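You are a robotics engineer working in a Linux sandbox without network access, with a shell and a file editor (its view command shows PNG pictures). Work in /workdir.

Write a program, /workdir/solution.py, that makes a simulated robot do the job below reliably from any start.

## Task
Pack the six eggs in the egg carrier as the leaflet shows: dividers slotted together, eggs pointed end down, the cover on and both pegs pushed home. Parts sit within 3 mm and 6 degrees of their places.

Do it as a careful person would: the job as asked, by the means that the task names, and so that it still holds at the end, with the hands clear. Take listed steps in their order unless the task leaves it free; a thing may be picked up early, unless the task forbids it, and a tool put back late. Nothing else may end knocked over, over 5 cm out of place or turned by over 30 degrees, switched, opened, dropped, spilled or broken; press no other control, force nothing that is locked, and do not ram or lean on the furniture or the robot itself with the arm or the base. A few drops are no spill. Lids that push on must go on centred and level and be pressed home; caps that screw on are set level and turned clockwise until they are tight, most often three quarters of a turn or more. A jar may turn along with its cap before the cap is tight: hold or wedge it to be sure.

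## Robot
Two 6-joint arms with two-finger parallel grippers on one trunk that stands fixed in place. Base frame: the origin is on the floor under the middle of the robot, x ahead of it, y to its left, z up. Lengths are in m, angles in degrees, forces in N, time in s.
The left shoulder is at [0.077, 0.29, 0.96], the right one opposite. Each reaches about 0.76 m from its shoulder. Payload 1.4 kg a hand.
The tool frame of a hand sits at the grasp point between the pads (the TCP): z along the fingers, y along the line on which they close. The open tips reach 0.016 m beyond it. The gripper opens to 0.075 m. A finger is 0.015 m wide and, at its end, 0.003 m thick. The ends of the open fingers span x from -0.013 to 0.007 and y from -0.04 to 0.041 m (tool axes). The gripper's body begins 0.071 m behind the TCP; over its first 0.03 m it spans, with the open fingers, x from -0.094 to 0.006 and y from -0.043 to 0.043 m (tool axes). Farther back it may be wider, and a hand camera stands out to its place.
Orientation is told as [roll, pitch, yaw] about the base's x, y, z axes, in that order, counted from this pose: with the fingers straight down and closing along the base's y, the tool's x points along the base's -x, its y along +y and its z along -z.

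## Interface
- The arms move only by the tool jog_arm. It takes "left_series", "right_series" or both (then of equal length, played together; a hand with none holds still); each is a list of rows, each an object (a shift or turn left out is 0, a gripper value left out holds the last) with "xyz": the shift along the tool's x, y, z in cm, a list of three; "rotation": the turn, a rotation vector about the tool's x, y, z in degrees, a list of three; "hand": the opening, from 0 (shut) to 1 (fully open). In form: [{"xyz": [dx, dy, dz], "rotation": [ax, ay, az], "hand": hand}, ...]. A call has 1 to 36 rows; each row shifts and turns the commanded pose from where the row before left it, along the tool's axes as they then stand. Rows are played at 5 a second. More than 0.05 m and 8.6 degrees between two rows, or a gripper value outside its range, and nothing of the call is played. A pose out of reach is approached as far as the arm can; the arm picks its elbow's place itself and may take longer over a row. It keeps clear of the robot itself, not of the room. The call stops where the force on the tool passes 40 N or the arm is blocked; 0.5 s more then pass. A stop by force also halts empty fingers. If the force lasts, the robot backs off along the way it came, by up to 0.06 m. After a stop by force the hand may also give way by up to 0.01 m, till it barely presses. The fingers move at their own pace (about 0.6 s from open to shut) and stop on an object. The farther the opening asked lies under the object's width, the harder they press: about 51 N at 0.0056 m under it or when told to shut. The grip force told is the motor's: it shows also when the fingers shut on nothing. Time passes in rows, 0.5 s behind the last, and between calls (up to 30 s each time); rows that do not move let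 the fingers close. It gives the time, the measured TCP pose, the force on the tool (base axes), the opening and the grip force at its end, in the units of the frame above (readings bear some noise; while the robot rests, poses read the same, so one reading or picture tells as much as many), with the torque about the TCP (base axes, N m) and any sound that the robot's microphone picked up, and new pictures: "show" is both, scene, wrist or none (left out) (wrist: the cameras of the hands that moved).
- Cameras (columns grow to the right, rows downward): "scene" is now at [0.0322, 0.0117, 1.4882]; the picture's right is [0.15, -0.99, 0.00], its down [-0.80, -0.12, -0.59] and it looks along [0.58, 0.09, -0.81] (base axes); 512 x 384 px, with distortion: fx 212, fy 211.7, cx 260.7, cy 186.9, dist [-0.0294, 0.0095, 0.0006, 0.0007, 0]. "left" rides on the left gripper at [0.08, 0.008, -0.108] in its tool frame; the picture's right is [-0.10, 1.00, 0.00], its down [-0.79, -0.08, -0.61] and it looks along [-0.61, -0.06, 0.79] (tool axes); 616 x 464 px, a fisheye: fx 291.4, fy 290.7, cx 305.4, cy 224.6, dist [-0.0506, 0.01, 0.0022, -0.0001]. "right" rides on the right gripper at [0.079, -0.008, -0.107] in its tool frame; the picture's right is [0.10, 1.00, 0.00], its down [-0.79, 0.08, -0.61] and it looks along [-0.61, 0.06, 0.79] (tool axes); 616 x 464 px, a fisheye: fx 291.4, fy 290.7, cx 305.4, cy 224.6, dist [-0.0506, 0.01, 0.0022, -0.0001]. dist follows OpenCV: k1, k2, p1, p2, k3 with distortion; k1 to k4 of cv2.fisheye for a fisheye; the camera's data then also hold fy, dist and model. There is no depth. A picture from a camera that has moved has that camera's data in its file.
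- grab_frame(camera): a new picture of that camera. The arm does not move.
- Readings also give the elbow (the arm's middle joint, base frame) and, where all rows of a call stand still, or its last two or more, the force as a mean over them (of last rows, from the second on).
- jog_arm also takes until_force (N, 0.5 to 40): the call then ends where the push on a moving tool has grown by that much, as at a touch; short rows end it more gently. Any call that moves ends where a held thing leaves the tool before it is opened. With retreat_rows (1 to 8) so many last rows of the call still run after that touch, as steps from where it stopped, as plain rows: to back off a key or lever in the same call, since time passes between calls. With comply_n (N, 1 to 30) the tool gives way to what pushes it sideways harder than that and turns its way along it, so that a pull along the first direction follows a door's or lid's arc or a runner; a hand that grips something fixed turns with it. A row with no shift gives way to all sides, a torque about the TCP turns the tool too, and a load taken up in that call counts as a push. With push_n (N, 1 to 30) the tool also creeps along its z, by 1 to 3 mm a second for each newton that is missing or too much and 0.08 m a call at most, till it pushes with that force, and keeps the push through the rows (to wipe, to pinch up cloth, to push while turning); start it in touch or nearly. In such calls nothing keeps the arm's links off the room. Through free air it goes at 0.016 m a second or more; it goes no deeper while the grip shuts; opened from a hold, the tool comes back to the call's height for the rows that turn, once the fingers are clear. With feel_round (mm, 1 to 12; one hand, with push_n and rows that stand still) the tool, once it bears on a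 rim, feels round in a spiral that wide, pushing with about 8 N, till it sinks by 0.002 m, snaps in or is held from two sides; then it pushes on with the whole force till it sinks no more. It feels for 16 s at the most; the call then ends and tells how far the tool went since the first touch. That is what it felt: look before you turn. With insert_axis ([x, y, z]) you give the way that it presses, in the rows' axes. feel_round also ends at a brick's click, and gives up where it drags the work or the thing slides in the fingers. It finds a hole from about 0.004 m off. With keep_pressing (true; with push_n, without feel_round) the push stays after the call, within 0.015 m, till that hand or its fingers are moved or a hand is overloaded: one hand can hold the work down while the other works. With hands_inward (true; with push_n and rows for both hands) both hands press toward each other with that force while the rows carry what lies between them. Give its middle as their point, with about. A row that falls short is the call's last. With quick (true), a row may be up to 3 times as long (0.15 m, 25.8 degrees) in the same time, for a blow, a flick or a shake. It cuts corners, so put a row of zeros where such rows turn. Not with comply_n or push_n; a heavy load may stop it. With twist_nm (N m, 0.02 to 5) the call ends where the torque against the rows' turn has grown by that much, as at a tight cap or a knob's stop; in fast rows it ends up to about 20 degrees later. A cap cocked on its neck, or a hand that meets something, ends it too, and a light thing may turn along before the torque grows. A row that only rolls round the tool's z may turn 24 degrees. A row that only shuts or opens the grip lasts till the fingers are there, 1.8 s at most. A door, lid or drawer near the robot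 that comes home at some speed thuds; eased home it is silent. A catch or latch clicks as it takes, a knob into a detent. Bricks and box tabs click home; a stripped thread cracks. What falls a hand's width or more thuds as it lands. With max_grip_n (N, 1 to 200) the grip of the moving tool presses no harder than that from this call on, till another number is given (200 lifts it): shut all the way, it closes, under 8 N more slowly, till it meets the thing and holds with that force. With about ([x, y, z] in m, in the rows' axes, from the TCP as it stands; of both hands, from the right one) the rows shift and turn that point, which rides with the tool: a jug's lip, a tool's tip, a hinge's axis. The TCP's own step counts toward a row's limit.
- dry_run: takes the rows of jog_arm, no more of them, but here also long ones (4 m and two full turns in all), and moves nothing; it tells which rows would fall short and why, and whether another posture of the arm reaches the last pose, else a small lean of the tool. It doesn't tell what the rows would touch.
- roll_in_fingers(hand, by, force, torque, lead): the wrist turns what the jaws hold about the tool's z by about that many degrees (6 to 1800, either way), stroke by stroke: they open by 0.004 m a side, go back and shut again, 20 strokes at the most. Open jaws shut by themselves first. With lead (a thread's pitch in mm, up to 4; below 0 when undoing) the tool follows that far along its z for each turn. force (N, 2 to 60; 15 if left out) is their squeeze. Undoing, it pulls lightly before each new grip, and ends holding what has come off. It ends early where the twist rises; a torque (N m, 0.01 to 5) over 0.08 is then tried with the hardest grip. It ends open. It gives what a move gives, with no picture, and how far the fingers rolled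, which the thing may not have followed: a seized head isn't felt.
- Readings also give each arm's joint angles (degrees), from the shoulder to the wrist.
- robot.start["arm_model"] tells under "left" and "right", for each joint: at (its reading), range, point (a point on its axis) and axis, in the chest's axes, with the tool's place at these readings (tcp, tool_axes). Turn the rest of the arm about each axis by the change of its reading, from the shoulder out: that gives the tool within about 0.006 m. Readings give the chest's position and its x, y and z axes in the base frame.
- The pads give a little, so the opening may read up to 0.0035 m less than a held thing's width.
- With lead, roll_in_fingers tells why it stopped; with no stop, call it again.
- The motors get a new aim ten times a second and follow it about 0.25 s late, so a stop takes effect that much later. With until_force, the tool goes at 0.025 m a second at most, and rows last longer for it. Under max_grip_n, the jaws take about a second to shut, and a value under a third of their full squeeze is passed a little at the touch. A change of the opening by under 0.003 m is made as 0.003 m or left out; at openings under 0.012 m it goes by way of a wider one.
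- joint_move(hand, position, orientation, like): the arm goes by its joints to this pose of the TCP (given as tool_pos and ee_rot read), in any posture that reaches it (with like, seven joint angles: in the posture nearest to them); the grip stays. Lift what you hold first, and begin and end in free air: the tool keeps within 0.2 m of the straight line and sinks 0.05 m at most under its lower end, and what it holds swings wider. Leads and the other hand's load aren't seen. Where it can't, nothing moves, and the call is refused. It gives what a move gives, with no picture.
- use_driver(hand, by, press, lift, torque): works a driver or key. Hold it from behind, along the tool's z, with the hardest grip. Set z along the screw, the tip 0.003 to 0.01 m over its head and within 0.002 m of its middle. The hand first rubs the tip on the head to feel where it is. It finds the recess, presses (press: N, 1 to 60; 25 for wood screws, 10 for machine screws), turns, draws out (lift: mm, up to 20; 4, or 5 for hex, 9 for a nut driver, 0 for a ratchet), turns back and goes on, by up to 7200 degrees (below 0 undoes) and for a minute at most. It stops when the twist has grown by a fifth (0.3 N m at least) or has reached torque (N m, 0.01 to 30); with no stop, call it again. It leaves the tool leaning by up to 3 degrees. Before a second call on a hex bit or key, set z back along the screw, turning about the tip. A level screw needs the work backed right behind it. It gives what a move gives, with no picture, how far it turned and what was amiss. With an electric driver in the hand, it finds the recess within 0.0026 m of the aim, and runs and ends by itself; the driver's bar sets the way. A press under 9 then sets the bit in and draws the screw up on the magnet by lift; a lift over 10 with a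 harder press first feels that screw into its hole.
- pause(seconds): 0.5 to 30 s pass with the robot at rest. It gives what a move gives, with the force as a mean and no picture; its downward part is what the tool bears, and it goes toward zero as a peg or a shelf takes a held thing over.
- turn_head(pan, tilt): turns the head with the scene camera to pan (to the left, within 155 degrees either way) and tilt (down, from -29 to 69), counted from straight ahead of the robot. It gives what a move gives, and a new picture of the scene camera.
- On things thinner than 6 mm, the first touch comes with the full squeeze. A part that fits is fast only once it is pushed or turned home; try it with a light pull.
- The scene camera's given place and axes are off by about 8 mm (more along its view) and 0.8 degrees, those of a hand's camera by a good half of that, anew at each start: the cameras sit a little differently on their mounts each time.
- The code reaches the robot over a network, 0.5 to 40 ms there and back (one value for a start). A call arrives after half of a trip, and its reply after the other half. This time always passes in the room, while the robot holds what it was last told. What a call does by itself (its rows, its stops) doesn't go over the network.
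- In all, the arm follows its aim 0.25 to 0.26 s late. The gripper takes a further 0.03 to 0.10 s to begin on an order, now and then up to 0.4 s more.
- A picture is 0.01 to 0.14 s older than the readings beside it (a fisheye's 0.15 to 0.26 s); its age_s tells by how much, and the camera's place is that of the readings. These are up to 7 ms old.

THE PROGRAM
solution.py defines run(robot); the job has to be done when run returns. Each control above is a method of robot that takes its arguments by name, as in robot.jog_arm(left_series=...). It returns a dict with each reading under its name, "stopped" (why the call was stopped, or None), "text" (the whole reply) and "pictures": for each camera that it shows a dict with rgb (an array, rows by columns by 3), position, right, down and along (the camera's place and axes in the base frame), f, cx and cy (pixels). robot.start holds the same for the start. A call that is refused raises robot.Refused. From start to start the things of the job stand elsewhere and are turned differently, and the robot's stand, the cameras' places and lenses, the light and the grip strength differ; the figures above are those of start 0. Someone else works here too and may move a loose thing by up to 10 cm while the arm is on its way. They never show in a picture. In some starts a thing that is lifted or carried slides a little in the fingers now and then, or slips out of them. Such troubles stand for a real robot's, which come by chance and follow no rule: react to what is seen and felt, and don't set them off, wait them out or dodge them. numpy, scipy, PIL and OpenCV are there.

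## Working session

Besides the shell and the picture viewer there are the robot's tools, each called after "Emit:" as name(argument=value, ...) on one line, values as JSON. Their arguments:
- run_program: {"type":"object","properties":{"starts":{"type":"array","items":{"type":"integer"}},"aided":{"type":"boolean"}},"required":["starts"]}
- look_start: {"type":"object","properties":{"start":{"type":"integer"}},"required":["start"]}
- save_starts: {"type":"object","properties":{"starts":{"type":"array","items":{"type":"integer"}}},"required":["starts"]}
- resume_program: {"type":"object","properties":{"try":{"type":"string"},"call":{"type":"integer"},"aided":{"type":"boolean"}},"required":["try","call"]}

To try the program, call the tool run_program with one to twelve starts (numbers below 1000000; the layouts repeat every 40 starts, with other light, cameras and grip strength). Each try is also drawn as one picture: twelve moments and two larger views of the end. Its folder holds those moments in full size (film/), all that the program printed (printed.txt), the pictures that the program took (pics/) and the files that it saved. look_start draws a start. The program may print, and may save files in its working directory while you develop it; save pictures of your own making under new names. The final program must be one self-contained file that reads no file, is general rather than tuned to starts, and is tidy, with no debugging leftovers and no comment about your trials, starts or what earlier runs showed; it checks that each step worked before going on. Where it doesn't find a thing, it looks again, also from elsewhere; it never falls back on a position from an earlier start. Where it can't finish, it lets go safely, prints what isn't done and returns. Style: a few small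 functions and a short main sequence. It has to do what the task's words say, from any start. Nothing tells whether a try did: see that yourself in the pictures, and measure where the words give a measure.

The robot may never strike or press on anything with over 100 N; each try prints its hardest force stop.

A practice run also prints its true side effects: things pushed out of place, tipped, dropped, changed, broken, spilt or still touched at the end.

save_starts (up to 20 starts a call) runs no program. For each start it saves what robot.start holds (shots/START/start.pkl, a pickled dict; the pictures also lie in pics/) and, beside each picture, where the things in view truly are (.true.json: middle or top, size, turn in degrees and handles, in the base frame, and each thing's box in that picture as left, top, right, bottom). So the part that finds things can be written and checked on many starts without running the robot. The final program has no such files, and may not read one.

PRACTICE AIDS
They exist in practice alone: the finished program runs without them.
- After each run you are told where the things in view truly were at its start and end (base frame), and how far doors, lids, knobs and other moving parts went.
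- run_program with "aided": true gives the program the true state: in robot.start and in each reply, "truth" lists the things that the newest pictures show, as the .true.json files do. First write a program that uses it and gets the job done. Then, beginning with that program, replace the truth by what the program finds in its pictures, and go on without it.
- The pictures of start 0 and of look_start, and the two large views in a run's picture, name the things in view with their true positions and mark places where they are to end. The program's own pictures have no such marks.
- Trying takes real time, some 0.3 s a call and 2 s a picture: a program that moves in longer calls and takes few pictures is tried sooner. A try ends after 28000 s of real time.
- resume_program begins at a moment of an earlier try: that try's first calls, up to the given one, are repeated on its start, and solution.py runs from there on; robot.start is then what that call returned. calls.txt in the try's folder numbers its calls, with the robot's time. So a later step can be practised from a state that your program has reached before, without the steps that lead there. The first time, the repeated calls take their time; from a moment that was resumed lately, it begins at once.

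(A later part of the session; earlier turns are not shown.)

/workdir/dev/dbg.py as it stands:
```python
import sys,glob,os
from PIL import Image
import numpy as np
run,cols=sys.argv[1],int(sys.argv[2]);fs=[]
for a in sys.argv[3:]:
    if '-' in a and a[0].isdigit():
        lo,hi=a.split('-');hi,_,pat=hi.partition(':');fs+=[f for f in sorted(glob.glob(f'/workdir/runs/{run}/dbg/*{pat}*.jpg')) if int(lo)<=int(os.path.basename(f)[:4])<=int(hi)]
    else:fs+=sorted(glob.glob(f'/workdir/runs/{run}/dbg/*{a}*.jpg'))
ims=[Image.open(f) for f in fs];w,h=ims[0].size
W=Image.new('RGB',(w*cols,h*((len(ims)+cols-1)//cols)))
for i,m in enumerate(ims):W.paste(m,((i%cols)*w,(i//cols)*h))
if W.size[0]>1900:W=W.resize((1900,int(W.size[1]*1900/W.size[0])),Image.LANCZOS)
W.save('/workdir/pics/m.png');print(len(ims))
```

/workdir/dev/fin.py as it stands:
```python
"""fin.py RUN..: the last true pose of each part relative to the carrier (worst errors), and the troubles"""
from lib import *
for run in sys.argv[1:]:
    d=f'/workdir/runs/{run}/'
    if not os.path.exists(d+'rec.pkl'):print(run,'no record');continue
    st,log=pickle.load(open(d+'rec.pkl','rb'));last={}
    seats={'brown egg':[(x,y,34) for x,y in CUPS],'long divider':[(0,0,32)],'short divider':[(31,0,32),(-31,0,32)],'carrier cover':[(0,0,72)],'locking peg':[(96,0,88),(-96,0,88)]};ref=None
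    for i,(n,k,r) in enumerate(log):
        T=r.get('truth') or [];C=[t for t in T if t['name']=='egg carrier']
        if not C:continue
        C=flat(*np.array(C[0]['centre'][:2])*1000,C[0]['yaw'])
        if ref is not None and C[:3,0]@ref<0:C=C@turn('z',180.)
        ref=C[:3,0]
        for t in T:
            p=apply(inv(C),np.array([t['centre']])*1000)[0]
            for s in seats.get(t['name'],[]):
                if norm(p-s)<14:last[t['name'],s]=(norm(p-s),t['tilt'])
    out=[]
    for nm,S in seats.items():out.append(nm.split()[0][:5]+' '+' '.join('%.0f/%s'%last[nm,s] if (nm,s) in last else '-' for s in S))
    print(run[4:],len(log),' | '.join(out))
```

```bash
cd /workdir && python3 dev/fin.py 035_start10 035_start5; cat dev/lg.sh; dev/lg.sh 035_start5 440 1150 | grep -v "see \|slide" | head -120
```

```text
start10 1466 brown 1/3 1/1 0/0 0/2 0/0 0/0 | long 0/0 | short 0/0 0/0 | carri 1/0 | locki 1/0 3/0
start5 2063 brown 0/1 0/2 0/0 0/2 0/0 0/1 | long 0/0 | short 1/0 0/0 | carri 1/0 | locki 0/0 0/0
#!/bin/bash
# lg.sh run from [to]: the log between two call numbers
awk -v a=$2 -v b=${3:-99999} '$1+0>=a && $1+0<=b && $1 ~ /^[0-9]+$/' /workdir/runs/$1/log.txt | grep -v CHEAPEST | sed 's/  */ /g; s/-0\.0/0/g; s/0\.0/0/g' | cut -c1-140
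 443 => divider [-30.3 1.6 55.7] ypr [-90 6.2 0.3] grip [12.1 0 29.5] F [0.2 -0.3 0.7]
 450 => divider [-30 2.0 45.4] ypr [-90.1 5.9 0.1] grip [12.1 0 29.5] F [-1.9 1.4 -0.3]
 456 => divider [-31.4 -0.3 44.0] ypr [-89.9 6.2 0] grip [12.2 -0.1 29.5] F [2.0 -1.7 0.5]
 464 => divider [-30.4 -1.0 38.2] ypr [-90.1 0.1 -0.3] grip [12.3 -0.1 29.5] F [-2.3 0.2 0.2]
 478 => divider [-30.6 -0.8 20.8] ypr [-90 -0.2 0.1] grip [12.1 -0.2 29.5] F [-0.9 0.8 2.3]
 490 => divider [-28.5 -1.7 22.4] ypr [-92.2 -0.1 0.5] F [-0.2 -0.2 -1.3]
 490 APPROVE divider
 490 CHECKPOINT 5
 490 ##### egg 1 of 6
 490 APPROACH egg
 491 travel r [260 -320 990] q [ -3. -17. 116. 69. -2. 5.]
 492 travel l [391.4 -159.7 830.9] q [-55. 54. 61. 31. -3. -10.]
 525 shut l 42.1
 528 PUT
 529 travel l [429.3 65.8 845.8] q [-33. 25. 108. 15. -6. -16.]
 531 => egg [-59.2 29.0 62.7] ypr [104.8 0.4 0.6] grip [14.1 -0.2 39.0] F [0.1 -0.4 0.4]
 537 => egg [-61.8 31.6 48.5] ypr [105.0 0 0.3] grip [14.1 -0.2 39.0] F [-0.3 -1.1 -0.3]
 549 => egg [-62.6 31.8 16.6] ypr [105.1 0.2 -0.1] grip [14.2 -0.2 39.0] F [0.2 -0.6 0.2]
 560 => egg [-62.8 31.9 10] ypr [105.2 0.1 0] grip [14.2 -0.2 39.0] F [-4.2 3.9 7.2]
 572 => egg [-62.0 29.0 46.8] ypr [104.6 0 0.1] grip [14.2 -0.2 39.0] F [0.1 -0.6 -1.9]
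 579 => egg [-60.9 30.6 48.9] ypr [104.8 0 0] grip [14.2 -0.2 39.0] F [0.2 -0.1 -1.1]
 590 => egg [-61.8 31.5 18.4] ypr [105.1 0 0] grip [14.2 -0.1 39.1] F [0 -0.9 0]
 602 => egg [-62.3 31.8 10.3] ypr [105.2 -0.1 -0.1] grip [14.2 -0.1 39.0] F [-3.4 2.3 7.2]
 614 => egg [-62.8 31.4 46.6] ypr [105.2 -0.4 0] grip [14.1 -0.2 39.1] F [0.4 -0.4 -1.1]
 623 => egg [-61.3 31.0 48.9] ypr [105.0 0 -0.2] grip [14.1 -0.2 39.1] F [1.0 -0.4 -0.5]
 635 => egg [-61.7 31.3 17.5] ypr [104.9 0.2 0.2] grip [14.1 -0.1 39.1] F [-0.2 0.6 -0.4]
 646 => egg [-61.0 32.2 10.5] ypr [105.1 -0.1 -0.5] grip [14.1 -0.1 39.1] F [-2.9 2.7 5.5]
 658 => egg [-63.0 30.5 46.8] ypr [105.0 0 0.3] grip [14.3 -0.2 39.0] F [1.1 -1.4 -1.2]
 667 => egg [-61.1 30.9 49.3] ypr [105.0 0.1 -0.2] grip [14.3 -0.2 39.0] F [1.4 -0.3 -0.4]
 678 => egg [-62.3 31.7 17.5] ypr [105.1 0.2 0.2] grip [14.3 -0.2 39.0] F [0.2 0.7 0]
 689 => egg [-61.7 32.5 10.3] ypr [105.2 -0.2 -0.4] grip [14.3 -0.2 38.9] F [-3.2 1.3 6.2]
 701 => egg [-63.4 29.3 45.9] ypr [105.1 0.1 0.1] grip [14.3 -0.2 39.0] F [-0.3 -0.1 -1.7]
 709 => egg [-61.7 31.7 48.1] ypr [104.9 -0.3 -0.2] grip [14.2 -0.2 39.0] F [1.3 -1.0 -0.6]
 719 => egg [-61.3 30.9 18.2] ypr [104.8 0.2 0.1] grip [14.3 -0.1 39.0] F [0.6 -0.4 0.3]
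 731 => egg [-61.0 31.7 10.5] ypr [105.1 -0.2 -0.4] grip [14.3 -0.1 38.9] F [-1.6 0.8 8.2]
 741 FAILED in put : the egg does not go into its place
 741 RECOVER
 742 shut l 42.1
 749 PUT
 750 travel l [429.6 67.4 845.7] q [-32. 24. 109. 14. -6. -17.]
 752 => egg [-65.0 29.3 61.1] ypr [104.9 0.3 0.4] grip [14.0 -0.3 39.3] F [-1.1 0.5 -0.3]
 758 => egg [-62.0 30.5 47.8] ypr [104.8 0.1 0.1] grip [14.0 -0.3 39.3] F [-0.8 1.0 -0.1]
 768 => egg [-61.4 30.8 17.5] ypr [105.0 0.1 0.2] grip [14.0 -0.2 39.3] F [0.6 1.4 0.4]
 779 => egg [-60.4 32.4 10.4] ypr [105.2 -0.4 -0.5] grip [14.0 -0.2 39.3] F [-2.6 1.2 6.6]
 791 => egg [-63.3 28.6 45.5] ypr [104.9 0.1 0.1] grip [14.0 -0.2 39.3] F [0 0 -1.3]
 798 => egg [-62.0 31.1 48.6] ypr [105.0 -0.1 -0.1] grip [14.0 -0.2 39.3] F [0.8 -0.5 -1.1]
 813 => egg [-62.2 31.8 17.6] ypr [105.0 0.1 0.1] grip [14.0 -0.2 39.3] F [0.1 -0.6 -0.5]
 824 => egg [-61.1 33.4 10.4] ypr [105.1 -0.3 -0.4] grip [14.0 -0.2 39.2] F [-0.9 1.5 5.2]
 836 => egg [-62.2 30.5 47.5] ypr [105.0 -0.3 0] grip [14.3 -0.3 38.9] F [1.5 -0.3 -1.6]
 845 => egg [-61.0 30.7 49.6] ypr [104.8 0 -0.2] grip [14.3 -0.3 38.9] F [-1.4 0.4 -0.6]
 856 => egg [-61.6 31.8 17.8] ypr [104.8 0.2 0.2] grip [14.3 -0.2 38.9] F [-1.4 0.7 -0.1]
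 867 => egg [-60.7 34.5 10.9] ypr [105.4 -0.4 -0.7] grip [14.4 -0.2 38.9] F [-1.3 0.2 2.8]
 879 => egg [-62.9 29.9 46.7] ypr [105.1 -0.1 0] grip [14.4 -0.2 38.9] F [0.1 0.3 -2.0]
 887 => egg [-61.7 30.7 48.5] ypr [105.0 0 -0.1] grip [14.4 -0.3 38.9] F [0.3 -0.7 -0.6]
 903 => egg [-61.9 30.9 17.2] ypr [105.0 0.2 0.2] grip [14.4 -0.2 38.9] F [0.4 0.1 -0.9]
 914 => egg [-60.8 32.5 10.6] ypr [105.0 -0.2 -0.4] grip [14.4 -0.2 38.9] F [-0.8 0.3 7.8]
 926 => egg [-63.6 29.2 45.9] ypr [105.2 0 0.2] grip [14.4 -0.2 38.9] F [-0.2 0.1 -1.7]
 934 => egg [-62.3 30.4 47.7] ypr [105.2 0 -0.1] grip [14.3 -0.3 38.9] F [0.2 -0.4 -0.9]
 947 => egg [-61.6 31.5 17.9] ypr [105.0 0.1 0.1] grip [14.4 -0.2 38.9] F [-0.5 -0.7 0]
 958 => egg [-62.0 31.3 10] ypr [105.2 0 -0.1] grip [14.4 -0.2 38.9] F [-2.4 1.6 7.9]
 968 FAILED in put : the egg does not go into its place
 968 RECOVER
 969 shut l 42.1
 976 PUT
 977 travel l [430.1 67.1 845.7] q [-32. 24. 110. 14. -7. -17.]
 979 => egg [-66.0 27.2 60.2] ypr [104.9 0.4 0.3] grip [14.0 -0.3 39.3] F [-1.7 1.0 -1.5]
 988 => egg [-62.0 31.1 48.0] ypr [105.3 0 0.2] grip [14.0 -0.3 39.3] F [-0.2 0.2 -0.2]
 999 => egg [-60.5 31.4 17.5] ypr [104.8 0.1 0.1] grip [14.0 -0.2 39.3] F [0.1 0.8 -0.2]
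1010 => egg [-59.8 32.4 10.5] ypr [105.2 -0.1 -0.6] grip [14.0 -0.2 39.3] F [-0.6 -0.8 5.0]
1022 => egg [-62.8 31.4 47.4] ypr [105.0 -0.4 -0.1] grip [13.9 -0.2 39.3] F [0.1 -1.1 -1.2]
1031 => egg [-63.0 30.3 47.7] ypr [105.0 0 0.2] grip [13.9 -0.2 39.3] F [0 -0.1 -0.5]
1047 => egg [-61.8 31.0 16.5] ypr [105.0 0.2 0.1] grip [13.9 -0.2 39.4] F [0.4 -0.2 -0.5]
1058 => egg [-61.0 32.5 10.1] ypr [105.1 -0.2 -0.3] grip [13.9 -0.2 39.3] F [-1.5 1.5 5.0]
1070 => egg [-62.7 29.7 46.2] ypr [104.9 0 0.2] grip [13.9 -0.2 39.3] F [-0.3 -0.1 -2.4]
1074 => egg [-61.7 31.3 48.8] ypr [104.9 -0.2 0] grip [13.9 -0.2 39.3] F [-3.1 3.6 -0.7]
1084 => egg [-61.3 31.1 17.6] ypr [104.8 0.2 0.2] grip [14.0 -0.2 39.3] F [-0.1 0 0.8]
1095 => egg [-61.7 30.8 9.9] ypr [105.1 0.1 0.1] grip [13.9 -0.2 39.3] F [-4.4 2.5 7.0]
1106 => egg [-61.6 30.6 10.8] ypr [105.2 0.1 0.1] F [0.4 -0.3 -0.9]
1106 APPROVE egg
1106 CHECKPOINT 6
1106 ##### egg 2 of 6
1106 APPROACH egg
1107 travel l [260 420 990] q [ 29. -12. 112. 67. -4. -33.]
1108 travel r [387.4 -244.0 834.1] q [ 15. 16. 120. 33. -23. -63.]
1128 shut r 41.8
1131 PUT
1132 travel r [432.1 -5.5 847.5] q [40. 39. 83. 36. -1. 8.]
1134 => egg [3.2 30.7 65.8] ypr [-173.1 0.5 0.1] grip [9.4 0.2 41.5] F [-0.2 -0.8 0]
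1146 => egg [0.3 30.7 47.8] ypr [-172.4 0 -0.2] grip [9.4 0.2 41.5] F [-1.9 -0.4 -1.3]
```

View /workdir/runs/035_start5/film.png

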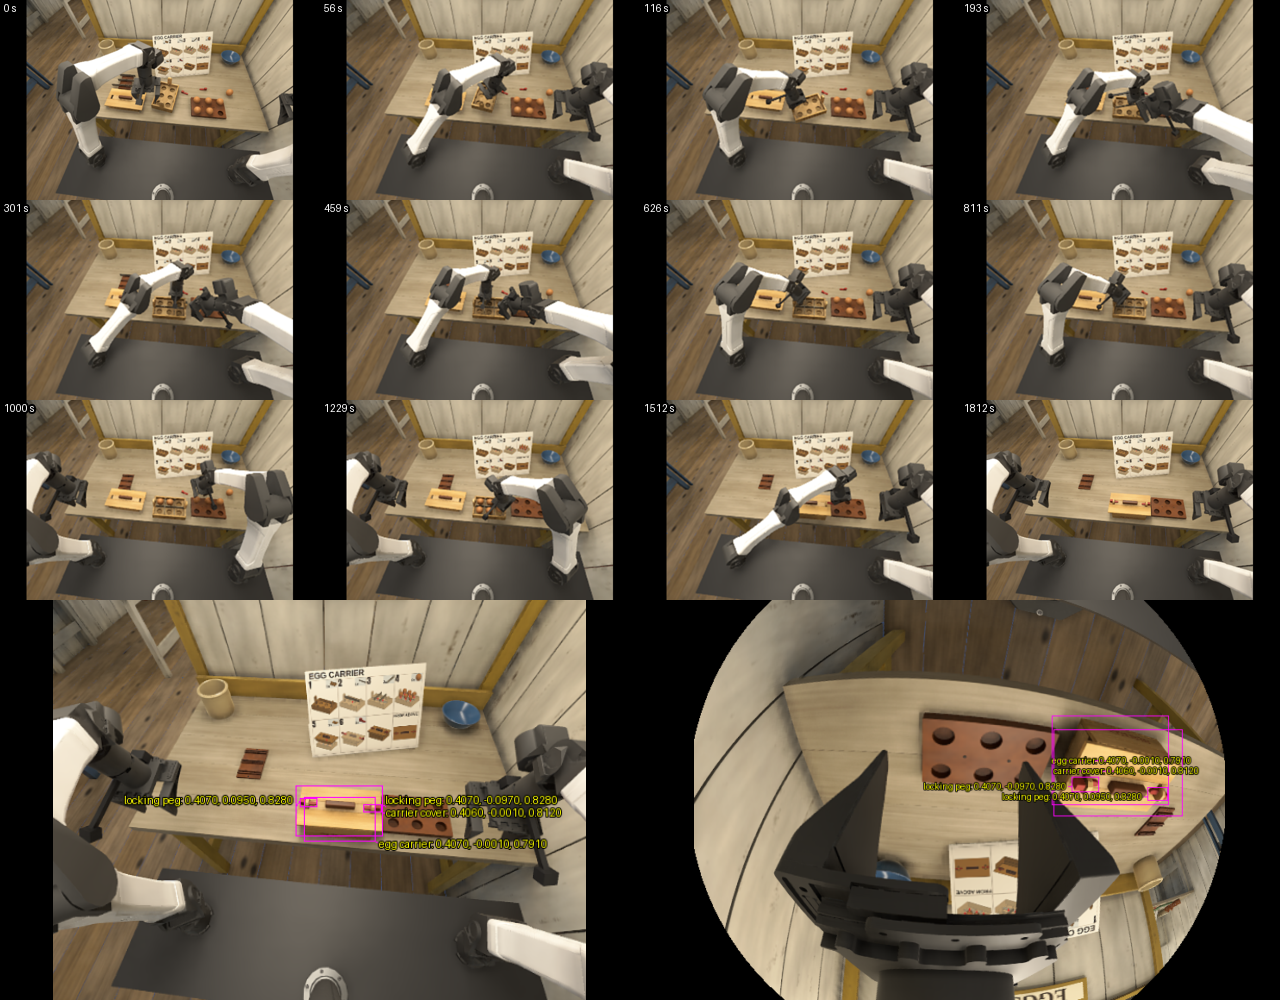

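```bash
cd /workdir && cat dev/rel.py; python3 dev/rel.py 035_start5 egg 524 531 537 549 560 602 1095 1106 | cut -c1-260; dev/lg.sh 035_start5 490 562; grep -n "EGG_SEAT\|EGG_PIVOT" src/20_shapes.py; cat src/30_vision.py
```

```text
"""rel.py RUN pat calls..: true pose of a thing relative to the carrier"""
from lib import *
run,pat=sys.argv[1:3];st,log=pickle.load(open(f'/workdir/runs/{run}/rec.pkl','rb'))
for c in map(int,sys.argv[3:]):
    T=log[c-1][2].get('truth') or [];C=[t for t in T if t['name']=='egg carrier']
    if not C:print(c,'-');continue
    C=flat(*np.array(C[0]['centre'][:2])*1000,C[0]['yaw'])
    print(c,C[:2,3],*['%s y%.0f t%s'%(apply(inv(C),np.array([t['centre']])*1000)[0].round(1),(t['yaw']-heading(C)+90)%180-90,t['tilt']) for t in T if pat in t['name']])
524 [405.   0.] [-0.  0. 51.] y0 t0 [-174.8   11.1   34. ] y-1 t0 [-176.1  -63.9   34. ] y-1 t0 [-249.8   12.4   34. ] y-1 t0 [-251.1  -62.6   34. ] y-1 t0 [-409.6 -147.9   28. ] y15 t0 [-326.1  -61.3   34. ] y-1 t0
531 [405.   0.] [-0.  0. 51.] y0 t0 [ 60.5 -28.1  91. ] y15 t0 [-176.1  -63.9   34. ] y-1 t0 [-249.8   12.4   34. ] y-1 t0 [-251.1  -62.6   34. ] y-1 t0 [-409.6 -147.9   28. ] y15 t0 [-326.1  -61.3   34. ] y-1 t0
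537 [405.   0.] [-0.  0. 51.] y0 t0 [ 63.5 -31.1  77. ] y15 t1 [-176.1  -63.9   34. ] y-1 t0 [-249.8   12.4   34. ] y-1 t0 [-251.1  -62.6   34. ] y-1 t0 [-409.6 -147.9   28. ] y15 t0 [-326.1  -61.3   34. ] y-1 t0
549 [405.   0.] [-0.  0. 51.] y0 t0 [ 64.5 -31.1  45. ] y15 t1 [-176.1  -63.9   34. ] y-1 t0 [-249.8   12.4   34. ] y-1 t0 [-251.1  -62.6   34. ] y-1 t0 [-409.6 -147.9   28. ] y15 t0 [-326.1  -61.3   34. ] y-1 t0
560 [405.   0.] [-0.  0. 51.] y0 t0 [ 64.5 -31.1  39. ] y15 t1 [-176.1  -63.9   34. ] y-1 t0 [-249.8   12.4   34. ] y-1 t0 [-251.1  -62.6   34. ] y-1 t0 [-409.6 -147.9   28. ] y15 t0 [-326.1  -61.3   34. ] y-1 t0
602 [406.   0.] [ 0.  0. 51.] y0 t0 [ 63.5 -30.1  39. ] y15 t1 [-176.1  -62.9   34. ] y-1 t0 [-249.8   13.4   34. ] y-1 t0 [-251.1  -61.6   34. ] y-1 t0 [-409.6 -146.9   28. ] y15 t0 [-326.1  -60.3   34. ] y-1 t0
1095 [407.  -1.] [ 0.  0. 51.] y0 t0 [ 64. -29.  38.] y15 t1 [-174.  -65.   34.] y0 t0 [-249.   10.   34.] y0 t0 [-249.  -65.   34.] y0 t0 [-406. -153.   28.] y16 t0 [-324.  -65.   34.] y0 t0
1106 [407.  -1.] [ 0.  0. 51.] y0 t0 [ 62. -30.  34.] y12 t0 [-174.  -65.   34.] y0 t0 [-249.   10.   34.] y0 t0 [-249.  -65.   34.] y0 t0 [-406. -153.   28.] y16 t0 [-324.  -65.   34.] y0 t0
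 490 see l carrier 0.96 moved [0 -0.1 1.0 0.1 0 -0.1]
 490 see r divider 0.64 moved [-1.2 -3.5 -0.1 0 0 -3.0]
 490 => divider [-28.5 -1.7 22.4] ypr [-92.2 -0.1 0.5] F [-0.2 -0.2 -1.3]
 490 APPROVE divider
 490 CHECKPOINT 5
 490 ##### egg 1 of 6
 490 APPROACH egg
 491 travel r [260 -320 990] q [ -3. -17. 116. 69. -2. 5.]
 492 travel l [391.4 -159.7 830.9] q [-55. 54. 61. 31. -3. -10.]
 494 see l egg 0.68 moved [-4.7 -2.5 7.3 0.1 0.7 -0.2]
 499 slide l 5 calls way [-2.5 -8.3 -23.1] err [0 -0.3 1.3 -0.1 -0.1 -0.1] lead [-2.0 -1.3 -0.9]
 501 see l egg 0.57 moved [-0.4 0.5 0.6 0 -0.1 0]
 512 slide l 11 calls way [2.1 -4.1 -20.8] err [0.6 0.5 0.1 0.2 0 0.1] lead [0.3 1.0 1.0]
 514 see l egg 0.49 moved [1.6 0.6 -0.3 0 0 0]
 521 slide l 7 calls way [1.0 0 -0.3] err [-0.5 0 0.3 0.1 0.1 0.2] lead [0.9 0.7 0.8]
 523 see l egg 0.45 moved [0.5 0.2 -0.1 0 0 0]
 525 shut l 42.1
 528 slide l 3 calls way [0 0 20] err [-0.7 1.7 -1.3 0.4 0.2 0] lead [1.5 -2.5 9.2]
 528 PUT
 529 travel l [429.3 65.8 845.8] q [-33. 25. 108. 15. -6. -16.]
 531 see l carrier 0.86 moved [2.0 1.5 0.2 -0.1 -0.2 0.3]
 531 see l egg 0.82 moved [0.8 -1.2 -0.5 0 0 0]
 531 => egg [-59.2 29.0 62.7] ypr [104.8 0.4 0.6] grip [14.1 -0.2 39.0] F [0.1 -0.4 0.4]
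 535 slide l 4 calls way [1.5 3.1 -14.8] err [0.3 -0.3 0.3 0.2 0 0] lead [1.2 -0.2 0.5]
 537 see l carrier 0.87 moved [-0.2 0 -0.1 -0.1 -0.1 0]
 537 => egg [-61.8 31.6 48.5] ypr [105.0 0 0.3] grip [14.1 -0.2 39.0] F [-0.3 -1.1 -0.3]
 547 slide l 10 calls way [-0.6 0.1 -30.6] err [0.3 0 -0.4 -0.2 0 0] lead [0.8 -0.4 1.5]
 549 see l carrier 0.78 moved [-0.7 -0.5 0.5 0.1 -0.1 -0.2]
 549 => egg [-62.6 31.8 16.6] ypr [105.1 0.2 -0.1] grip [14.2 -0.2 39.0] F [0.2 -0.6 0.2]
 558 slide l 9 calls way [-0.9 -0.8 -10.6] err [-0.1 -0.4 2.9 0 0 0] lead [0.7 -1.5 -8.0]
 560 see l carrier 0.80 moved [-0.9 -0.7 -0.9 0 -0.1 -0.2]
 560 => egg [-62.8 31.9 10] ypr [105.2 0.1 0] grip [14.2 -0.2 39.0] F [-4.2 3.9 7.2]
118:EGG_SEAT = 6.0          # the height of an egg's tip in a cup
119:EGG_PIVOT = 21.8        # the point over its tip that an egg turns about when it leans in a cup
148:EGG_SEATS = [shift(x, y, EGG_SEAT) for x, y in CUPS]


# ---------------------------------------------------------------- vision

class View:
    """A picture of a hand's camera, with the arm's readings at that moment."""

    def __init__(self, arm, picture, other=None):
        self.arm, self.joints, self.width = arm, arm.joints, arm.width
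        self.rgb = cv2.GaussianBlur(picture["rgb"].astype(np.float32), (0, 0), 0.7)
        self.focal, self.centre = np.array([picture["f"], picture["fy"]]), np.array([picture["cx"], picture["cy"]])
        self.lens, self.other = picture["dist"], other and (other, other.joints, other.width)
        self.refresh()

    def refresh(self):
        """Takes up the arm's present calibration, and masks the grippers out."""
        self.pose, self.maps = self.arm.tool_at(self.joints) @ self.arm.mount, {}
        free = np.zeros(self.rgb.shape[:2], np.uint8)
        cv2.circle(free, tuple(self.centre.astype(int).tolist()), 292, 1, -1)
        free[345:] = 0
        for arm, joints, width in filter(None, [(self.arm, self.joints, self.width), self.other]):
            for part in fingers(width) + ([] if arm is self.arm else HOUSINGS):
                points = apply(arm.tool_at(joints), part)
                if apply(inv(self.pose), points)[:, 2].min() > 5:
                    cv2.fillConvexPoly(free, cv2.convexHull(self.project(points).round().astype(np.int32)), 0)
        self.free = cv2.erode(free, np.ones((7, 7), np.uint8), borderValue=0)

    @property
    def eye(self):
        return self.pose[:3, 3]

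    def project(self, points):
        local = (points - self.eye) @ self.pose[:3, :3]
        off = np.hypot(local[..., 0], local[..., 1]) + 1e-9
        angle = np.minimum(np.arctan2(off, local[..., 2]), 1.6)
        bent = angle * np.polyval([*self.lens[::-1], 1.0], angle ** 2)
        return self.centre + self.focal * local[..., :2] * (bent / off)[..., None]

    @staticmethod
    def at(image, pixels):
        """Nearest pixel values; the image may be a stack whose layer is the third coordinate."""
        u = np.clip(pixels[..., 0] + 0.5, 0, image.shape[-1] - 1).astype(int)
        v = np.clip(pixels[..., 1] + 0.5, 0, image.shape[-2] - 1).astype(int)
        return image[v, u] if image.ndim == 2 else image[pixels[..., 2].astype(int), v, u]

    def colour(self, name):
        """How well each pixel matches a colour, from 0 to 1. Glaring pixels may be redder than they look."""
        if name not in self.maps:
            mean, spread = COLOURS[name]
            off = (tint(cv2.blur(self.rgb, (2, 2))) - tint(self.arm.white) - mean) / spread
            off[(self.rgb[..., 0] > 236) & (off[..., 0] < 0) & (name == "wood"), 0] = 0
            self.maps[name] = np.exp(-0.5 * (off ** 2).sum(2) ** 2 / 4).astype(np.float32) * self.free
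        return self.maps[name]

    def nearness(self):
        """For each of twelve directions, how near each pixel is to an edge that runs that way."""
        if "edges" not in self.maps:
            gx, gy = (cv2.Sobel(self.rgb / self.arm.white, cv2.CV_32F, i, 1 - i) / 8 for i in (1, 0))
            xx, xy, yy = (gx * gx).sum(2), (gx * gy).sum(2), (gy * gy).sum(2)
            angle, size = np.arctan2(2 * xy, xx - yy) / 2, np.sqrt((xx + yy + np.hypot(xx - yy, 2 * xy)) / 2)
            parts = [(2000 * size * f(angle)).astype(np.int16) for f in (np.cos, np.sin)]
            edges = (cv2.Canny(*parts, 45, 80, L2gradient=True) > 0) & (self.free > 0)
            layers = [~(edges & (np.abs(np.sin(angle - k * np.pi / 12)) < 0.3)) for k in range(12)]
            distance = np.array([cv2.distanceTransform(m.astype(np.uint8), cv2.DIST_L2, 3) for m in layers])
            self.maps["edges"] = 1 / (1 + np.minimum(distance, 50) ** 2 / 5)
        return self.maps["edges"]

    def normals(self, points, directions):
        run = self.project(points + 0.1 * directions) - self.project(points)
        return run[:, ::-1] * (-1, 1) / (norm(run, axis=1, keepdims=True) + 1e-9)

    def find_edges(self, pixels, normals, window, dark_to_light=False):
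        """The distance along each normal to the likeliest edge within the window; nan where there is none."""
        steps = np.arange(-window - 1, window + 1.01, 0.5)
        grid = pixels[:, None] + steps[:, None] * normals[:, None]
        sideways = (normals[:, ::-1] * (-1, 1))[:, None]
        profile = sum(cv2.remap(self.rgb, (grid + k * sideways).astype(np.float32), None, cv2.INTER_LINEAR)
                      for k in (-1.2, 0, 1.2)) / (3 * self.arm.white)
        rise = profile[:, 2:] - profile[:, :-2]
        slope = rise.mean(2) if dark_to_light else norm(rise, axis=2)
        strength = slope / (profile[:, 2:] + profile[:, :-2]).mean(2) if dark_to_light else np.minimum(slope, 0.2)
        peak = (slope[:, 1:-1] >= slope[:, 2:]) & (slope[:, 1:-1] > slope[:, :-2])
        merit = peak * strength[:, 1:-1] * np.exp(-(steps[2:-2] / window) ** 2 * (0.5 if dark_to_light else 1))
        rows, best = np.arange(len(pixels)), merit.argmax(1) + 1
        before, top, after = slope[rows, best - 1], slope[rows, best], slope[rows, best + 1]
        offset = steps[best + 1] + 0.25 * (before - after) / np.minimum(before - 2 * top + after, -1e-6)
        return np.where((merit.max(1) > 0) & (strength[rows, best] > 0.035), offset, np.nan)

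    def share(self, thing):
        """How much of a thing lies in the picture and is not behind a gripper."""
        return self.at(self.free, self.project(apply(thing.pose, thing.shape.points))).mean()

    def outline(self, thing, others=(), masked=True):
        """The points on a thing's edges that this view can see, and the edges' directions."""
        points, directions = thing.shape.edges(apply(inv(thing.pose), self.eye[None])[0])
        points, directions = apply(thing.pose, points), directions @ thing.pose[:3, :3].T
        seen = self.at(self.free, self.project(points)) > 0 if masked else np.ones(len(points), bool)
        for body in ([] if thing.shape is EGG else [thing]) + [o for o in others if o is not thing.original]:
            seen[seen] = ~body.hides(points[seen], self.eye)
        return points[seen], directions[seen]

    def match(self, thing, moves, others=()):
        """A quick score for a thing's edges and colour after each of many small moves."""
        points, directions = self.outline(thing, others, masked=False)
        if len(points) < 8:
            return np.zeros(len(moves))
        some = np.linspace(0, len(points) - 1, min(len(points), 130)).astype(int)
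        points, normals = points[some], self.normals(points[some], directions[some])
        layer = np.round(np.arctan2(normals[:, 1], normals[:, 0]) * 12 / np.pi) % 12
        pixels = self.project(apply(moves, points))
        free = self.at(self.free, pixels)
        near = self.at(self.nearness(), np.dstack([pixels, np.broadcast_to(layer, free.shape)])) * free
        inside = self.project(apply(moves, 0.7 * points[::4] + 0.3 * thing.middle))
        colour = self.at(self.colour(thing.shape.colour), inside)
        return (near.sum(1) + 2 * colour.sum(1)) / (free.sum(1) + 0.25 * len(points))

    def agreement(self, thing, others=()):
        """How much of a thing's outline and colour this view shows where it should be, from 0 to 1."""
        points, directions = self.outline(thing, others)
        if len(points) < 15:
            return 0.0
        hits = np.abs(self.find_edges(self.project(points), self.normals(points, directions), 2)) < 1.1
        inside = self.project(0.7 * points + 0.3 * thing.middle)
        colour = self.at(self.colour(thing.shape.colour), inside).sum() / (self.at(self.free, inside).sum() + 3)
        return hits.sum() / (len(points) + 5) * min(1.0, (0.3 if thing.shape.radius < 100 else 0.6) + 1.4 * colour)


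def tint(rgb):
    red, green, blue = np.moveaxis(np.log(rgb + 8), -1, 0)
    return np.stack([red - green, green - blue, green], -1)


def fit(views, freedom, others=()):
    """Moves things and views till the things' edges match the pictures.

    freedom maps each of them that may move to a frame, and to how far it may shift and turn in that frame.
    """
    bodies = list(freedom)
    starts = [body.pose for body in bodies]
    stiffness = np.concatenate([freedom[body][1] for body in bodies]) ** -2.0
    moves = np.zeros(6 * len(bodies))
    for window in (5, 4, 3, 3, 2, 2):
        slopes, offsets = [np.zeros((0, len(moves)))], [np.zeros(0)]
        for view, thing in product(views, [body for body in bodies if isinstance(body, Thing)]):
            points, directions = view.outline(thing, others)
            if len(points) == 0:
                continue
            pixels, normals = view.project(points), view.normals(points, directions)
            offset = view.find_edges(pixels, normals, window)
            pull = np.stack([((view.project(points + 0.1 * e) - pixels) * normals).sum(1) * 10 for e in np.eye(3)], 1)
            slope = np.zeros((len(points), len(bodies), 6))
            for body, sign in ((thing, 1), (view, -1)):
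                if body in freedom:
                    frame = freedom[body][0]
                    lever, force = apply(inv(frame), points), sign * pull @ frame[:3, :3]
                    slope[:, bodies.index(body)] = np.c_[force, np.radians(np.cross(lever, force))]
            slopes.append(slope.reshape(len(points), -1)[np.isfinite(offset)])
            offsets.append(offset[np.isfinite(offset)])
        slope, offset, step = np.concatenate(slopes), np.concatenate(offsets), np.zeros(len(moves))
        for scale in (window, window / 2, window / 4, window / 4):
            weighted = slope.T * 0.7 / (1 + ((offset - slope @ step) / scale) ** 2)
            step = np.linalg.solve(weighted @ slope + np.diag(stiffness), weighted @ offset - stiffness * moves)
        moves += step
        for body, start, move in zip(bodies, starts, moves.reshape(-1, 6)):
            frame = freedom[body][0]
            body.pose = frame @ to_pose(move) @ inv(frame) @ start


def search(view, thing, frame, reach, angle, others=()):
    """The likeliest poses of a thing that is shifted by up to reach and turned by up to angle in the frame's plane."""
    step = max(2.2 * norm(thing.middle - view.eye) / view.focal[0], reach / 16)
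    grid = np.mgrid[-reach:reach + step / 2:step, -reach:reach + step / 2:step].reshape(2, -1).T
    moves = shift(*(grid[norm(grid, axis=1) <= reach + step] @ frame[:3, :2].T).T)
    count = int(np.radians(angle) * thing.shape.radius / step / 1.3 + 0.5)
    found = []
    for turned in np.linspace(-angle, angle, 2 * count + 1) if count else [0.0]:
        trial = thing.copy(frame @ turn("z", turned) @ inv(frame))
        score = view.match(trial, moves, others) * (1 - 0.03 * norm(moves[:, :3, 3], axis=1) / reach)
        found.append((score.max(), moves[score.argmax()] @ trial.pose))
    scores = np.array([0] + [score for score, _ in found] + [0])
    peaks = [found[i] for i in np.flatnonzero((scores[1:-1] >= scores[:-2]) & (scores[1:-1] > scores[2:]))]
    return [pose for _, pose in sorted(peaks, key=lambda peak: -peak[0])[:3]]


def shake(view, thing, slack, others=()):
    """Improves a rough pose by trying many small changes of its distance, place and tilt."""
    random = np.random.default_rng(0)
    for scale in (1, 1, 0.7, 0.5, 0.3):
        ray = (thing.middle - view.eye) / norm(thing.middle - view.eye)
        draws = random.normal(size=(1500, 7)) * scale * (np.arange(1500) > 0)[:, None]
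        moves = shift(*(thing.middle + 3 * draws[:, :3] + 1.5 * slack[0] * draws[:, 6:] * ray).T)
        moves[:, :3, :3] = Rotation.from_rotvec(0.8 * slack[1] * draws[:, 3:6], degrees=True).as_matrix()
        moves = moves @ shift(*-thing.middle)
        thing.pose = moves[view.match(thing, moves, others).argmax()] @ thing.pose


def locate(view, thing, reach, angle, others=(), slack=(1.5, 0.4), frame=None):
    """Sets a thing's pose to where the view shows it, and returns how well that agrees.

    It is sought in the frame's plane (its own, if none is given), which it may leave by the slack (mm, degrees).
    """
    start = thing.pose
    best = (0.0, start)
    angle = min(angle, thing.shape.symmetry / 2) if frame is None else angle
    spread = np.array([4, 4, slack[0], slack[1], slack[1], 4 if angle else slack[1]])
    for pose in search(view, thing, start if frame is None else frame, reach, angle, others):
        thing.pose = pose
        if slack[0] > 5:
            shake(view, thing, slack, others)
        fit([view], {thing: (thing.pose if frame is None else frame, spread)}, others)
        best = max(best, (view.agreement(thing, others), thing.pose), key=lambda option: option[0])
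        if best[0] > 0.9:
            break
    thing.pose = best[1]
    return best[0]


def spots(views, shape, size):
    """Places on the table that stand out by a shape's colour over about that size, the best first."""
    x, y = np.mgrid[100:860:3.0, -680:760:3.0]
    places = np.stack([x, y, np.full_like(x, TABLE + shape.middle[2])], -1)
    total, weight = 0, 0.05
    for view in views:
        pixels, nearness = view.project(places), (300 / norm(places - view.eye, axis=-1)) ** 2
        total = total + view.at(view.colour(shape.colour), pixels) * nearness
        weight = weight + view.at(view.free, pixels) * nearness
    score, around = (cv2.GaussianBlur(total / weight, (0, 0), size / k) for k in (12, 4))
    score = (score - around) * ((x > 180) & (x < 800 - shape.radius) & (np.abs(y - 40) < 640))
    peaks = (score == cv2.dilate(score, np.ones((int(size / 4) * 2 + 1,) * 2))) & (score > 0.07)
    return places[peaks][np.argsort(-score[peaks])][:, :2]


# ---------------------------------------------------------------- calibration

NEAR_BODY = np.array([0.0, 11.0, 94.0, 74.0, 0.0, 0.0])
OFFSET_SPREAD = np.array([0.7, 0.7, 1.2, 2.5, 2.0, 2.5] * 2 + [2.5] * 6)


def measure_table_colour(views):
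    """The colour of the table top: the commonest among the lighter half of what lies on it."""
    x, y = np.mgrid[300:560:5.0, -400:500:5.0]
    samples = []
    for view in views:
        pixels = view.project(np.stack([x, y, np.full_like(x, TABLE)], -1))
        u, v = pixels[view.at(view.free, pixels) > 0].round().astype(int).T
        samples.append(view.rgb[v, u])
    samples = np.concatenate(samples)
    samples = samples[samples[:, 2] > np.percentile(samples[:, 2], 45)]
    return np.median(samples, 0).astype(np.float32)


def fit_mount(arm, views):
    """Finds how the camera sits on the hand from the fingers' outlines."""
    nominal, spread, move = arm.mount, np.array([4.4, 2.5, 4.7, 0.4, 0.4, 0.4]), np.zeros(6)

    def project(view, move, points):
        view.pose = shift(*move[:3]) @ nominal @ to_pose(np.r_[0, 0, 0, move[3:]])
        return view.project(points)

    for window in (24, 20, 14, 10, 7, 5, 4, 3, 2, 2):
        matches = []
        for view, sign in product(views, (1, -1)):
            tip = [(6.2, 0.8, 15.6), (6.2, 2.2, 15.6)]
            lines = [(FINGER_FRONT, (0, sign, 0)), (tip, (0, 0, 1)), (FINGER_REAR, (0, -sign, 0))]
            for line, outward in lines[:3 if view.width > 35 else 2]:
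                points, directions = along(finger(line, view.width, sign), 0.4 if line is tip else 2)
                pixels, normals = project(view, move, points), view.normals(points, directions)
                normals *= np.sign(((view.project(points + 0.1 * np.array(outward)) - pixels) * normals).sum(1))[:, None]
                offset = view.find_edges(pixels, normals, window, dark_to_light=True)
                good = np.isfinite(offset)
                matches.append((view, points[good], (pixels + offset[:, None] * normals)[good], normals[good]))

        def misfit(move):
            errors = np.concatenate([((project(v, move, p) - seen) * n).sum(1) for v, p, seen, n in matches])
            return np.r_[np.sign(errors) * np.sqrt(np.log1p((4 * errors / window) ** 2)) / 2, move / spread]

        move = least_squares(misfit, move, max_nfev=8).x
    arm.mount = shift(*move[:3]) @ nominal @ to_pose(np.r_[0, 0, 0, move[3:]])


def fit_offsets(arms, things, sightings):
    """Finds the arms' offsets and roots and the things' poses from (view, thing, its pose as that camera saw it).

    Returns each sighting's misfit.
    """
    hand, part = np.array([(arms.index(view.arm), things.index(thing)) for view, thing, _ in sightings]).T
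    joints, nominal = np.array([view.joints for view, _, _ in sightings]), np.array([arm.nominal for arm in arms])
    seen = np.array([view.arm.mount @ pose for view, _, pose in sightings])
    spread = np.repeat([1.3, 0.3], 3) * norm([pose[:3, 3] for _, _, pose in sightings], axis=1)[:, None] / 300

    def unpack(x):
        """A root is shifted so that the tool is read about right when it is near the body."""
        offsets = x[:12].reshape(2, 6)
        moved = between(forward(np.zeros(3), NEAR_BODY), forward(np.zeros(3), NEAR_BODY + offsets))[:, :3]
        return offsets, nominal - moved + x[12:18].reshape(2, 3), flat(*x[18:].reshape(-1, 3).T)

    def misfits(x):
        offsets, roots, poses = unpack(x)
        return between(poses[part], forward(roots[hand].T, joints + offsets[hand]) @ seen) / spread

    x = guess = np.concatenate([np.zeros(18)] + [(*thing.pose[:2, 3], heading(thing.pose)) for thing in things])
    doubt = np.r_[OFFSET_SPREAD, np.full(3 * len(things), 100)]
    for loss in ("linear", "soft_l1"):
        x = least_squares(lambda x: np.r_[misfits(x).ravel(), (x - guess) / doubt], x, loss=loss, f_scale=2).x
    offsets, roots, poses = unpack(x)
    for i, arm in enumerate(arms):
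        arm.offsets, arm.root = offsets[i], roots[i]
    for thing, pose in zip(things, poses):
        thing.pose = pose
    return norm(misfits(x), axis=1)
```

```bash
cd /workdir && python3 dev/dbg.py 035_start5 3 494-560:l_ ; sed -n 95,222p src/20_shapes.py
```

```text
9
        lean = (grazing * outward).sum(1, keepdims=True)
        bulge = np.where(np.abs(lean) > 0.707, grazing * np.sign(lean), outward)
        return self.points + self.fillet * bulge * (self.points[:, :1] < -7), self.directions


def divider_shape(half):
    ends = [[(half, 1.5, z), (half, 1.5, 23.5 - z)] for z in (1.5, 3)]
    return Shape("dark", mirrored(block(half, 1.5, 0, 23.5) + ends), [((-half, -1.5, 0), (half, 1.5, 23.5))])


def rack_shape(slots):
    """The rack with dividers standing in the given slots."""
    lines = mirrored(block(44.4, 71.7, 0, 7.4)) + [circle(0, y, 8, 3) for y in (-66, 66)]
    boxes = [((-44.4, -71.7, 0), (44.4, 71.7, 7.4))]
    for y, side in product((-50, 0, 50), (-1, 1)):
        lines += [[(-44.4, y + side * edge, 16.9), (44.4, y + side * edge, 16.9)] for edge in (3.6, 6.6)]
        boxes += [((-44.4, y + side * 3.6, 0), (44.4, y + side * 6.6, 16.9))]
    for shape, place in slots:
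        lines += [apply(place, line) for line in shape.lines]
        boxes += list(apply(place, shape.boxes))
    return Shape("dark", lines, boxes, symmetry=360)


EGG_SEAT = 6.0          # the height of an egg's tip in a cup
EGG_PIVOT = 21.8        # the point over its tip that an egg turns about when it leans in a cup
SLOT_PLAY = 11.0        # how far a divider can lean in the rack
TRAY_TO_WALL = 350.0    # the side wall stands that far to the right of the tray
CUPS = [(x, y) for x in (-62, 0, 62) for y in (-31, 31)]
CARRIER = Shape(
    "wood",
    mirrored([[(0, 69.2, 44), (102.4, 69.2, 44), (102.4, 14, 44)], [(0, 69.2, 0), (102.4, 69.2, 0), (102.4, 0, 0)],
              [(102.4, 69.2, 0), (102.4, 69.2, 44)], [(38, 62.1, 44), (93.1, 62.1, 44), (93.1, 14, 44)],
              [(38, 62, 20), (93, 62, 20), (93, 8, 20)]] + [[(0, 62.1, z), (24, 62.1, z)] for z in (20, 44)]
             + [[(x, 14, 44), (x, 14, 96), (x, 9, 102), (x, 0, 102)] for x in (93, 103)]
             + [[(x, 0, 77.3), (x, 7, 77.3), (x, 7, 88.4), (x, 0, 88.4)] for x in (93, 103)])
    + [circle(x, y, 20, 17.5) for x, y in CUPS],
    mirrored([((-102.4, -69.2, 0), (102.4, 69.2, 20)), ((-102.4, 62, 0), (102.4, 69.2, 44)),
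              ((93, -69.2, 0), (102.4, 69.2, 44)), ((93, -14, 44), (103, 14, 77.3)), ((93, 7, 44), (103, 14, 96)),
              ((93, -9, 88.4), (103, 9, 102))]))
COVER = Shape(
    "wood",
    mirrored(block(126, 70, 27, 34) + block(44.3, 8, 34, 55.5)
             + [[(91.5, 0, 34), (91.5, 15.5, 34), (104.5, 15.5, 34), (104.5, 0, 34)],
                [(0, 70, 0), (103, 70, 0), (103, 70, 27)]]),
    mirrored([((-126, -70, 27), (126, 70, 34)), ((-44.3, -8, 34), (44.3, 8, 55.5)), ((-103, 62, 0), (103, 70, 27))]))
TRAY = Shape("brown", mirrored(block(110, 70, 0, 15)), [((-110, -70, 0), (110, 70, 15))])
DECK = Shape("dark", mirrored(block(163, 400, 700, 864)), [((-163, -400, 700), (163, 400, 864))])
EGG, PEG, LONG, SHORT = EggShape(), PegShape(), divider_shape(92), divider_shape(61)
RACK_SLOTS = [(LONG, shift(0, -50, 8)), (SHORT, shift(0, 0, 8)), (SHORT, shift(0, 50, 8))]
RACK, FULL_RACK = rack_shape([]), rack_shape(RACK_SLOTS)

# Where the parts belong, relative to the carrier.
DIVIDER_SEATS = [shift(z=20.0), shift(31, 0, 20) @ turn("z", 90.0), shift(-31, 0, 20) @ turn("z", 90.0)]
EGG_SEATS = [shift(x, y, EGG_SEAT) for x, y in CUPS]
COVER_SEAT = shift(z=44.0)
PEG_SEATS = [shift(96, 0, 78) @ turn("z", 180.0), shift(-96, 0, 78)]

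# With the cover on, the carrier is told by the cover's edges.
COVERED = Shape("wood", [apply(COVER_SEAT, line) for line in COVER.lines],
                [*CARRIER.boxes, *apply(COVER_SEAT, COVER.boxes), ((-93, -62.5, 20), (93, 62.5, 71))])

# A finger's outer front edge and inner rear edge in the tool frame, with y counted from its pad.
FINGER_FRONT = [(6, 3.1, 14.5), (6, 5.4, 2), (6, 7.6, -11), (6, 14.7, -28), (6, 21.4, -44)]
FINGER_REAR = [(-7.1, 0.3, 14.5), (-15.4, 0.2, 5), (-24.6, 0.6, -5), (-33.6, 1.3, -15), (-42.7, 1.9, -25)]


def finger_surface(sections):
    """Points on a stretch of finger whose cross sections are given as (z, x of the rear edge, thickness)."""
    rings = [[(6, 0, z), (6, thick, z), (rear, thick, z), (rear, 0, z)]
             for z, rear, thick in [sections[0], *along(sections, 7.5)[0]]]
    return np.concatenate([np.r_[ring, along(ring[1:3], 9)[0], along(ring[2:], 9)[0]] for ring in rings])


BLADE = finger_surface([(15.6, -8.5, 3), (14.5, -8.5, 3.1), (2, -18.2, 5.4), (-11, -30, 7.6), (-28, -45.5, 14.7)])
HEEL = finger_surface([(-28, -46, 15.5), (-36, -55, 20), (-43, -70, 23), (-47.5, -93, 28), (-70, -93, 28)])


def finger(points, width, sign):
    return (np.asarray(points, float) + (0, width / 2, 0)) * (1, sign, 1)


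def fingers(width):
    return [finger(part, width, sign) for part in (BLADE, HEEL) for sign in (1, -1)]


class Thing:
    """A part. It stands on the table, or moves with its bearer: a hand or another part."""

    def __init__(self, name, shape, pose, bearer=None):
        self.name, self.shape, self.bearer, self.local = name, shape, bearer, pose
        self.original, self.seated, self.origin = self, False, None

    @property
    def pose(self):
        return self.local if self.bearer is None else self.bearer.pose @ self.local

    @pose.setter
    def pose(self, pose):
        self.local = pose if self.bearer is None else inv(self.bearer.pose) @ pose

    def ride(self, bearer):
        pose, self.bearer = self.pose, bearer
        self.pose = pose

    def copy(self, move=np.eye(4)):
        """A stand-in to try out another pose with."""
        twin = Thing(self.name, self.shape, move @ self.pose)
        twin.original = self.original
        return twin

    @property
    def middle(self):
        return apply(self.pose, self.shape.middle[None])[0]

    def distance(self, points):
        """How far each point is from the part."""
        local = apply(inv(self.pose), points)[..., None, :]
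        outside = np.maximum(self.shape.boxes[:, 0] - local, local - self.shape.boxes[:, 1])
        return (norm(np.maximum(outside, 0), axis=-1) + np.minimum(outside.max(-1), 0)).min(-1) - self.shape.rounding

    def hides(self, points, eye):
        """Which points cannot be seen from the eye for this part."""
        local, eye = apply(inv(self.pose), points)[:, None], apply(inv(self.pose), eye[None])
        grow = 0.95 * self.shape.rounding - 0.2
        near = (self.shape.boxes[:, 0] - grow - local) / (eye - local + 1e-9)
        far = (self.shape.boxes[:, 1] + grow - local) / (eye - local + 1e-9)
        enter, leave = np.minimum(near, far).max(2), np.maximum(near, far).min(2)
        return ((enter < leave) & (leave > 0) & (enter < 1)).any(1)
```

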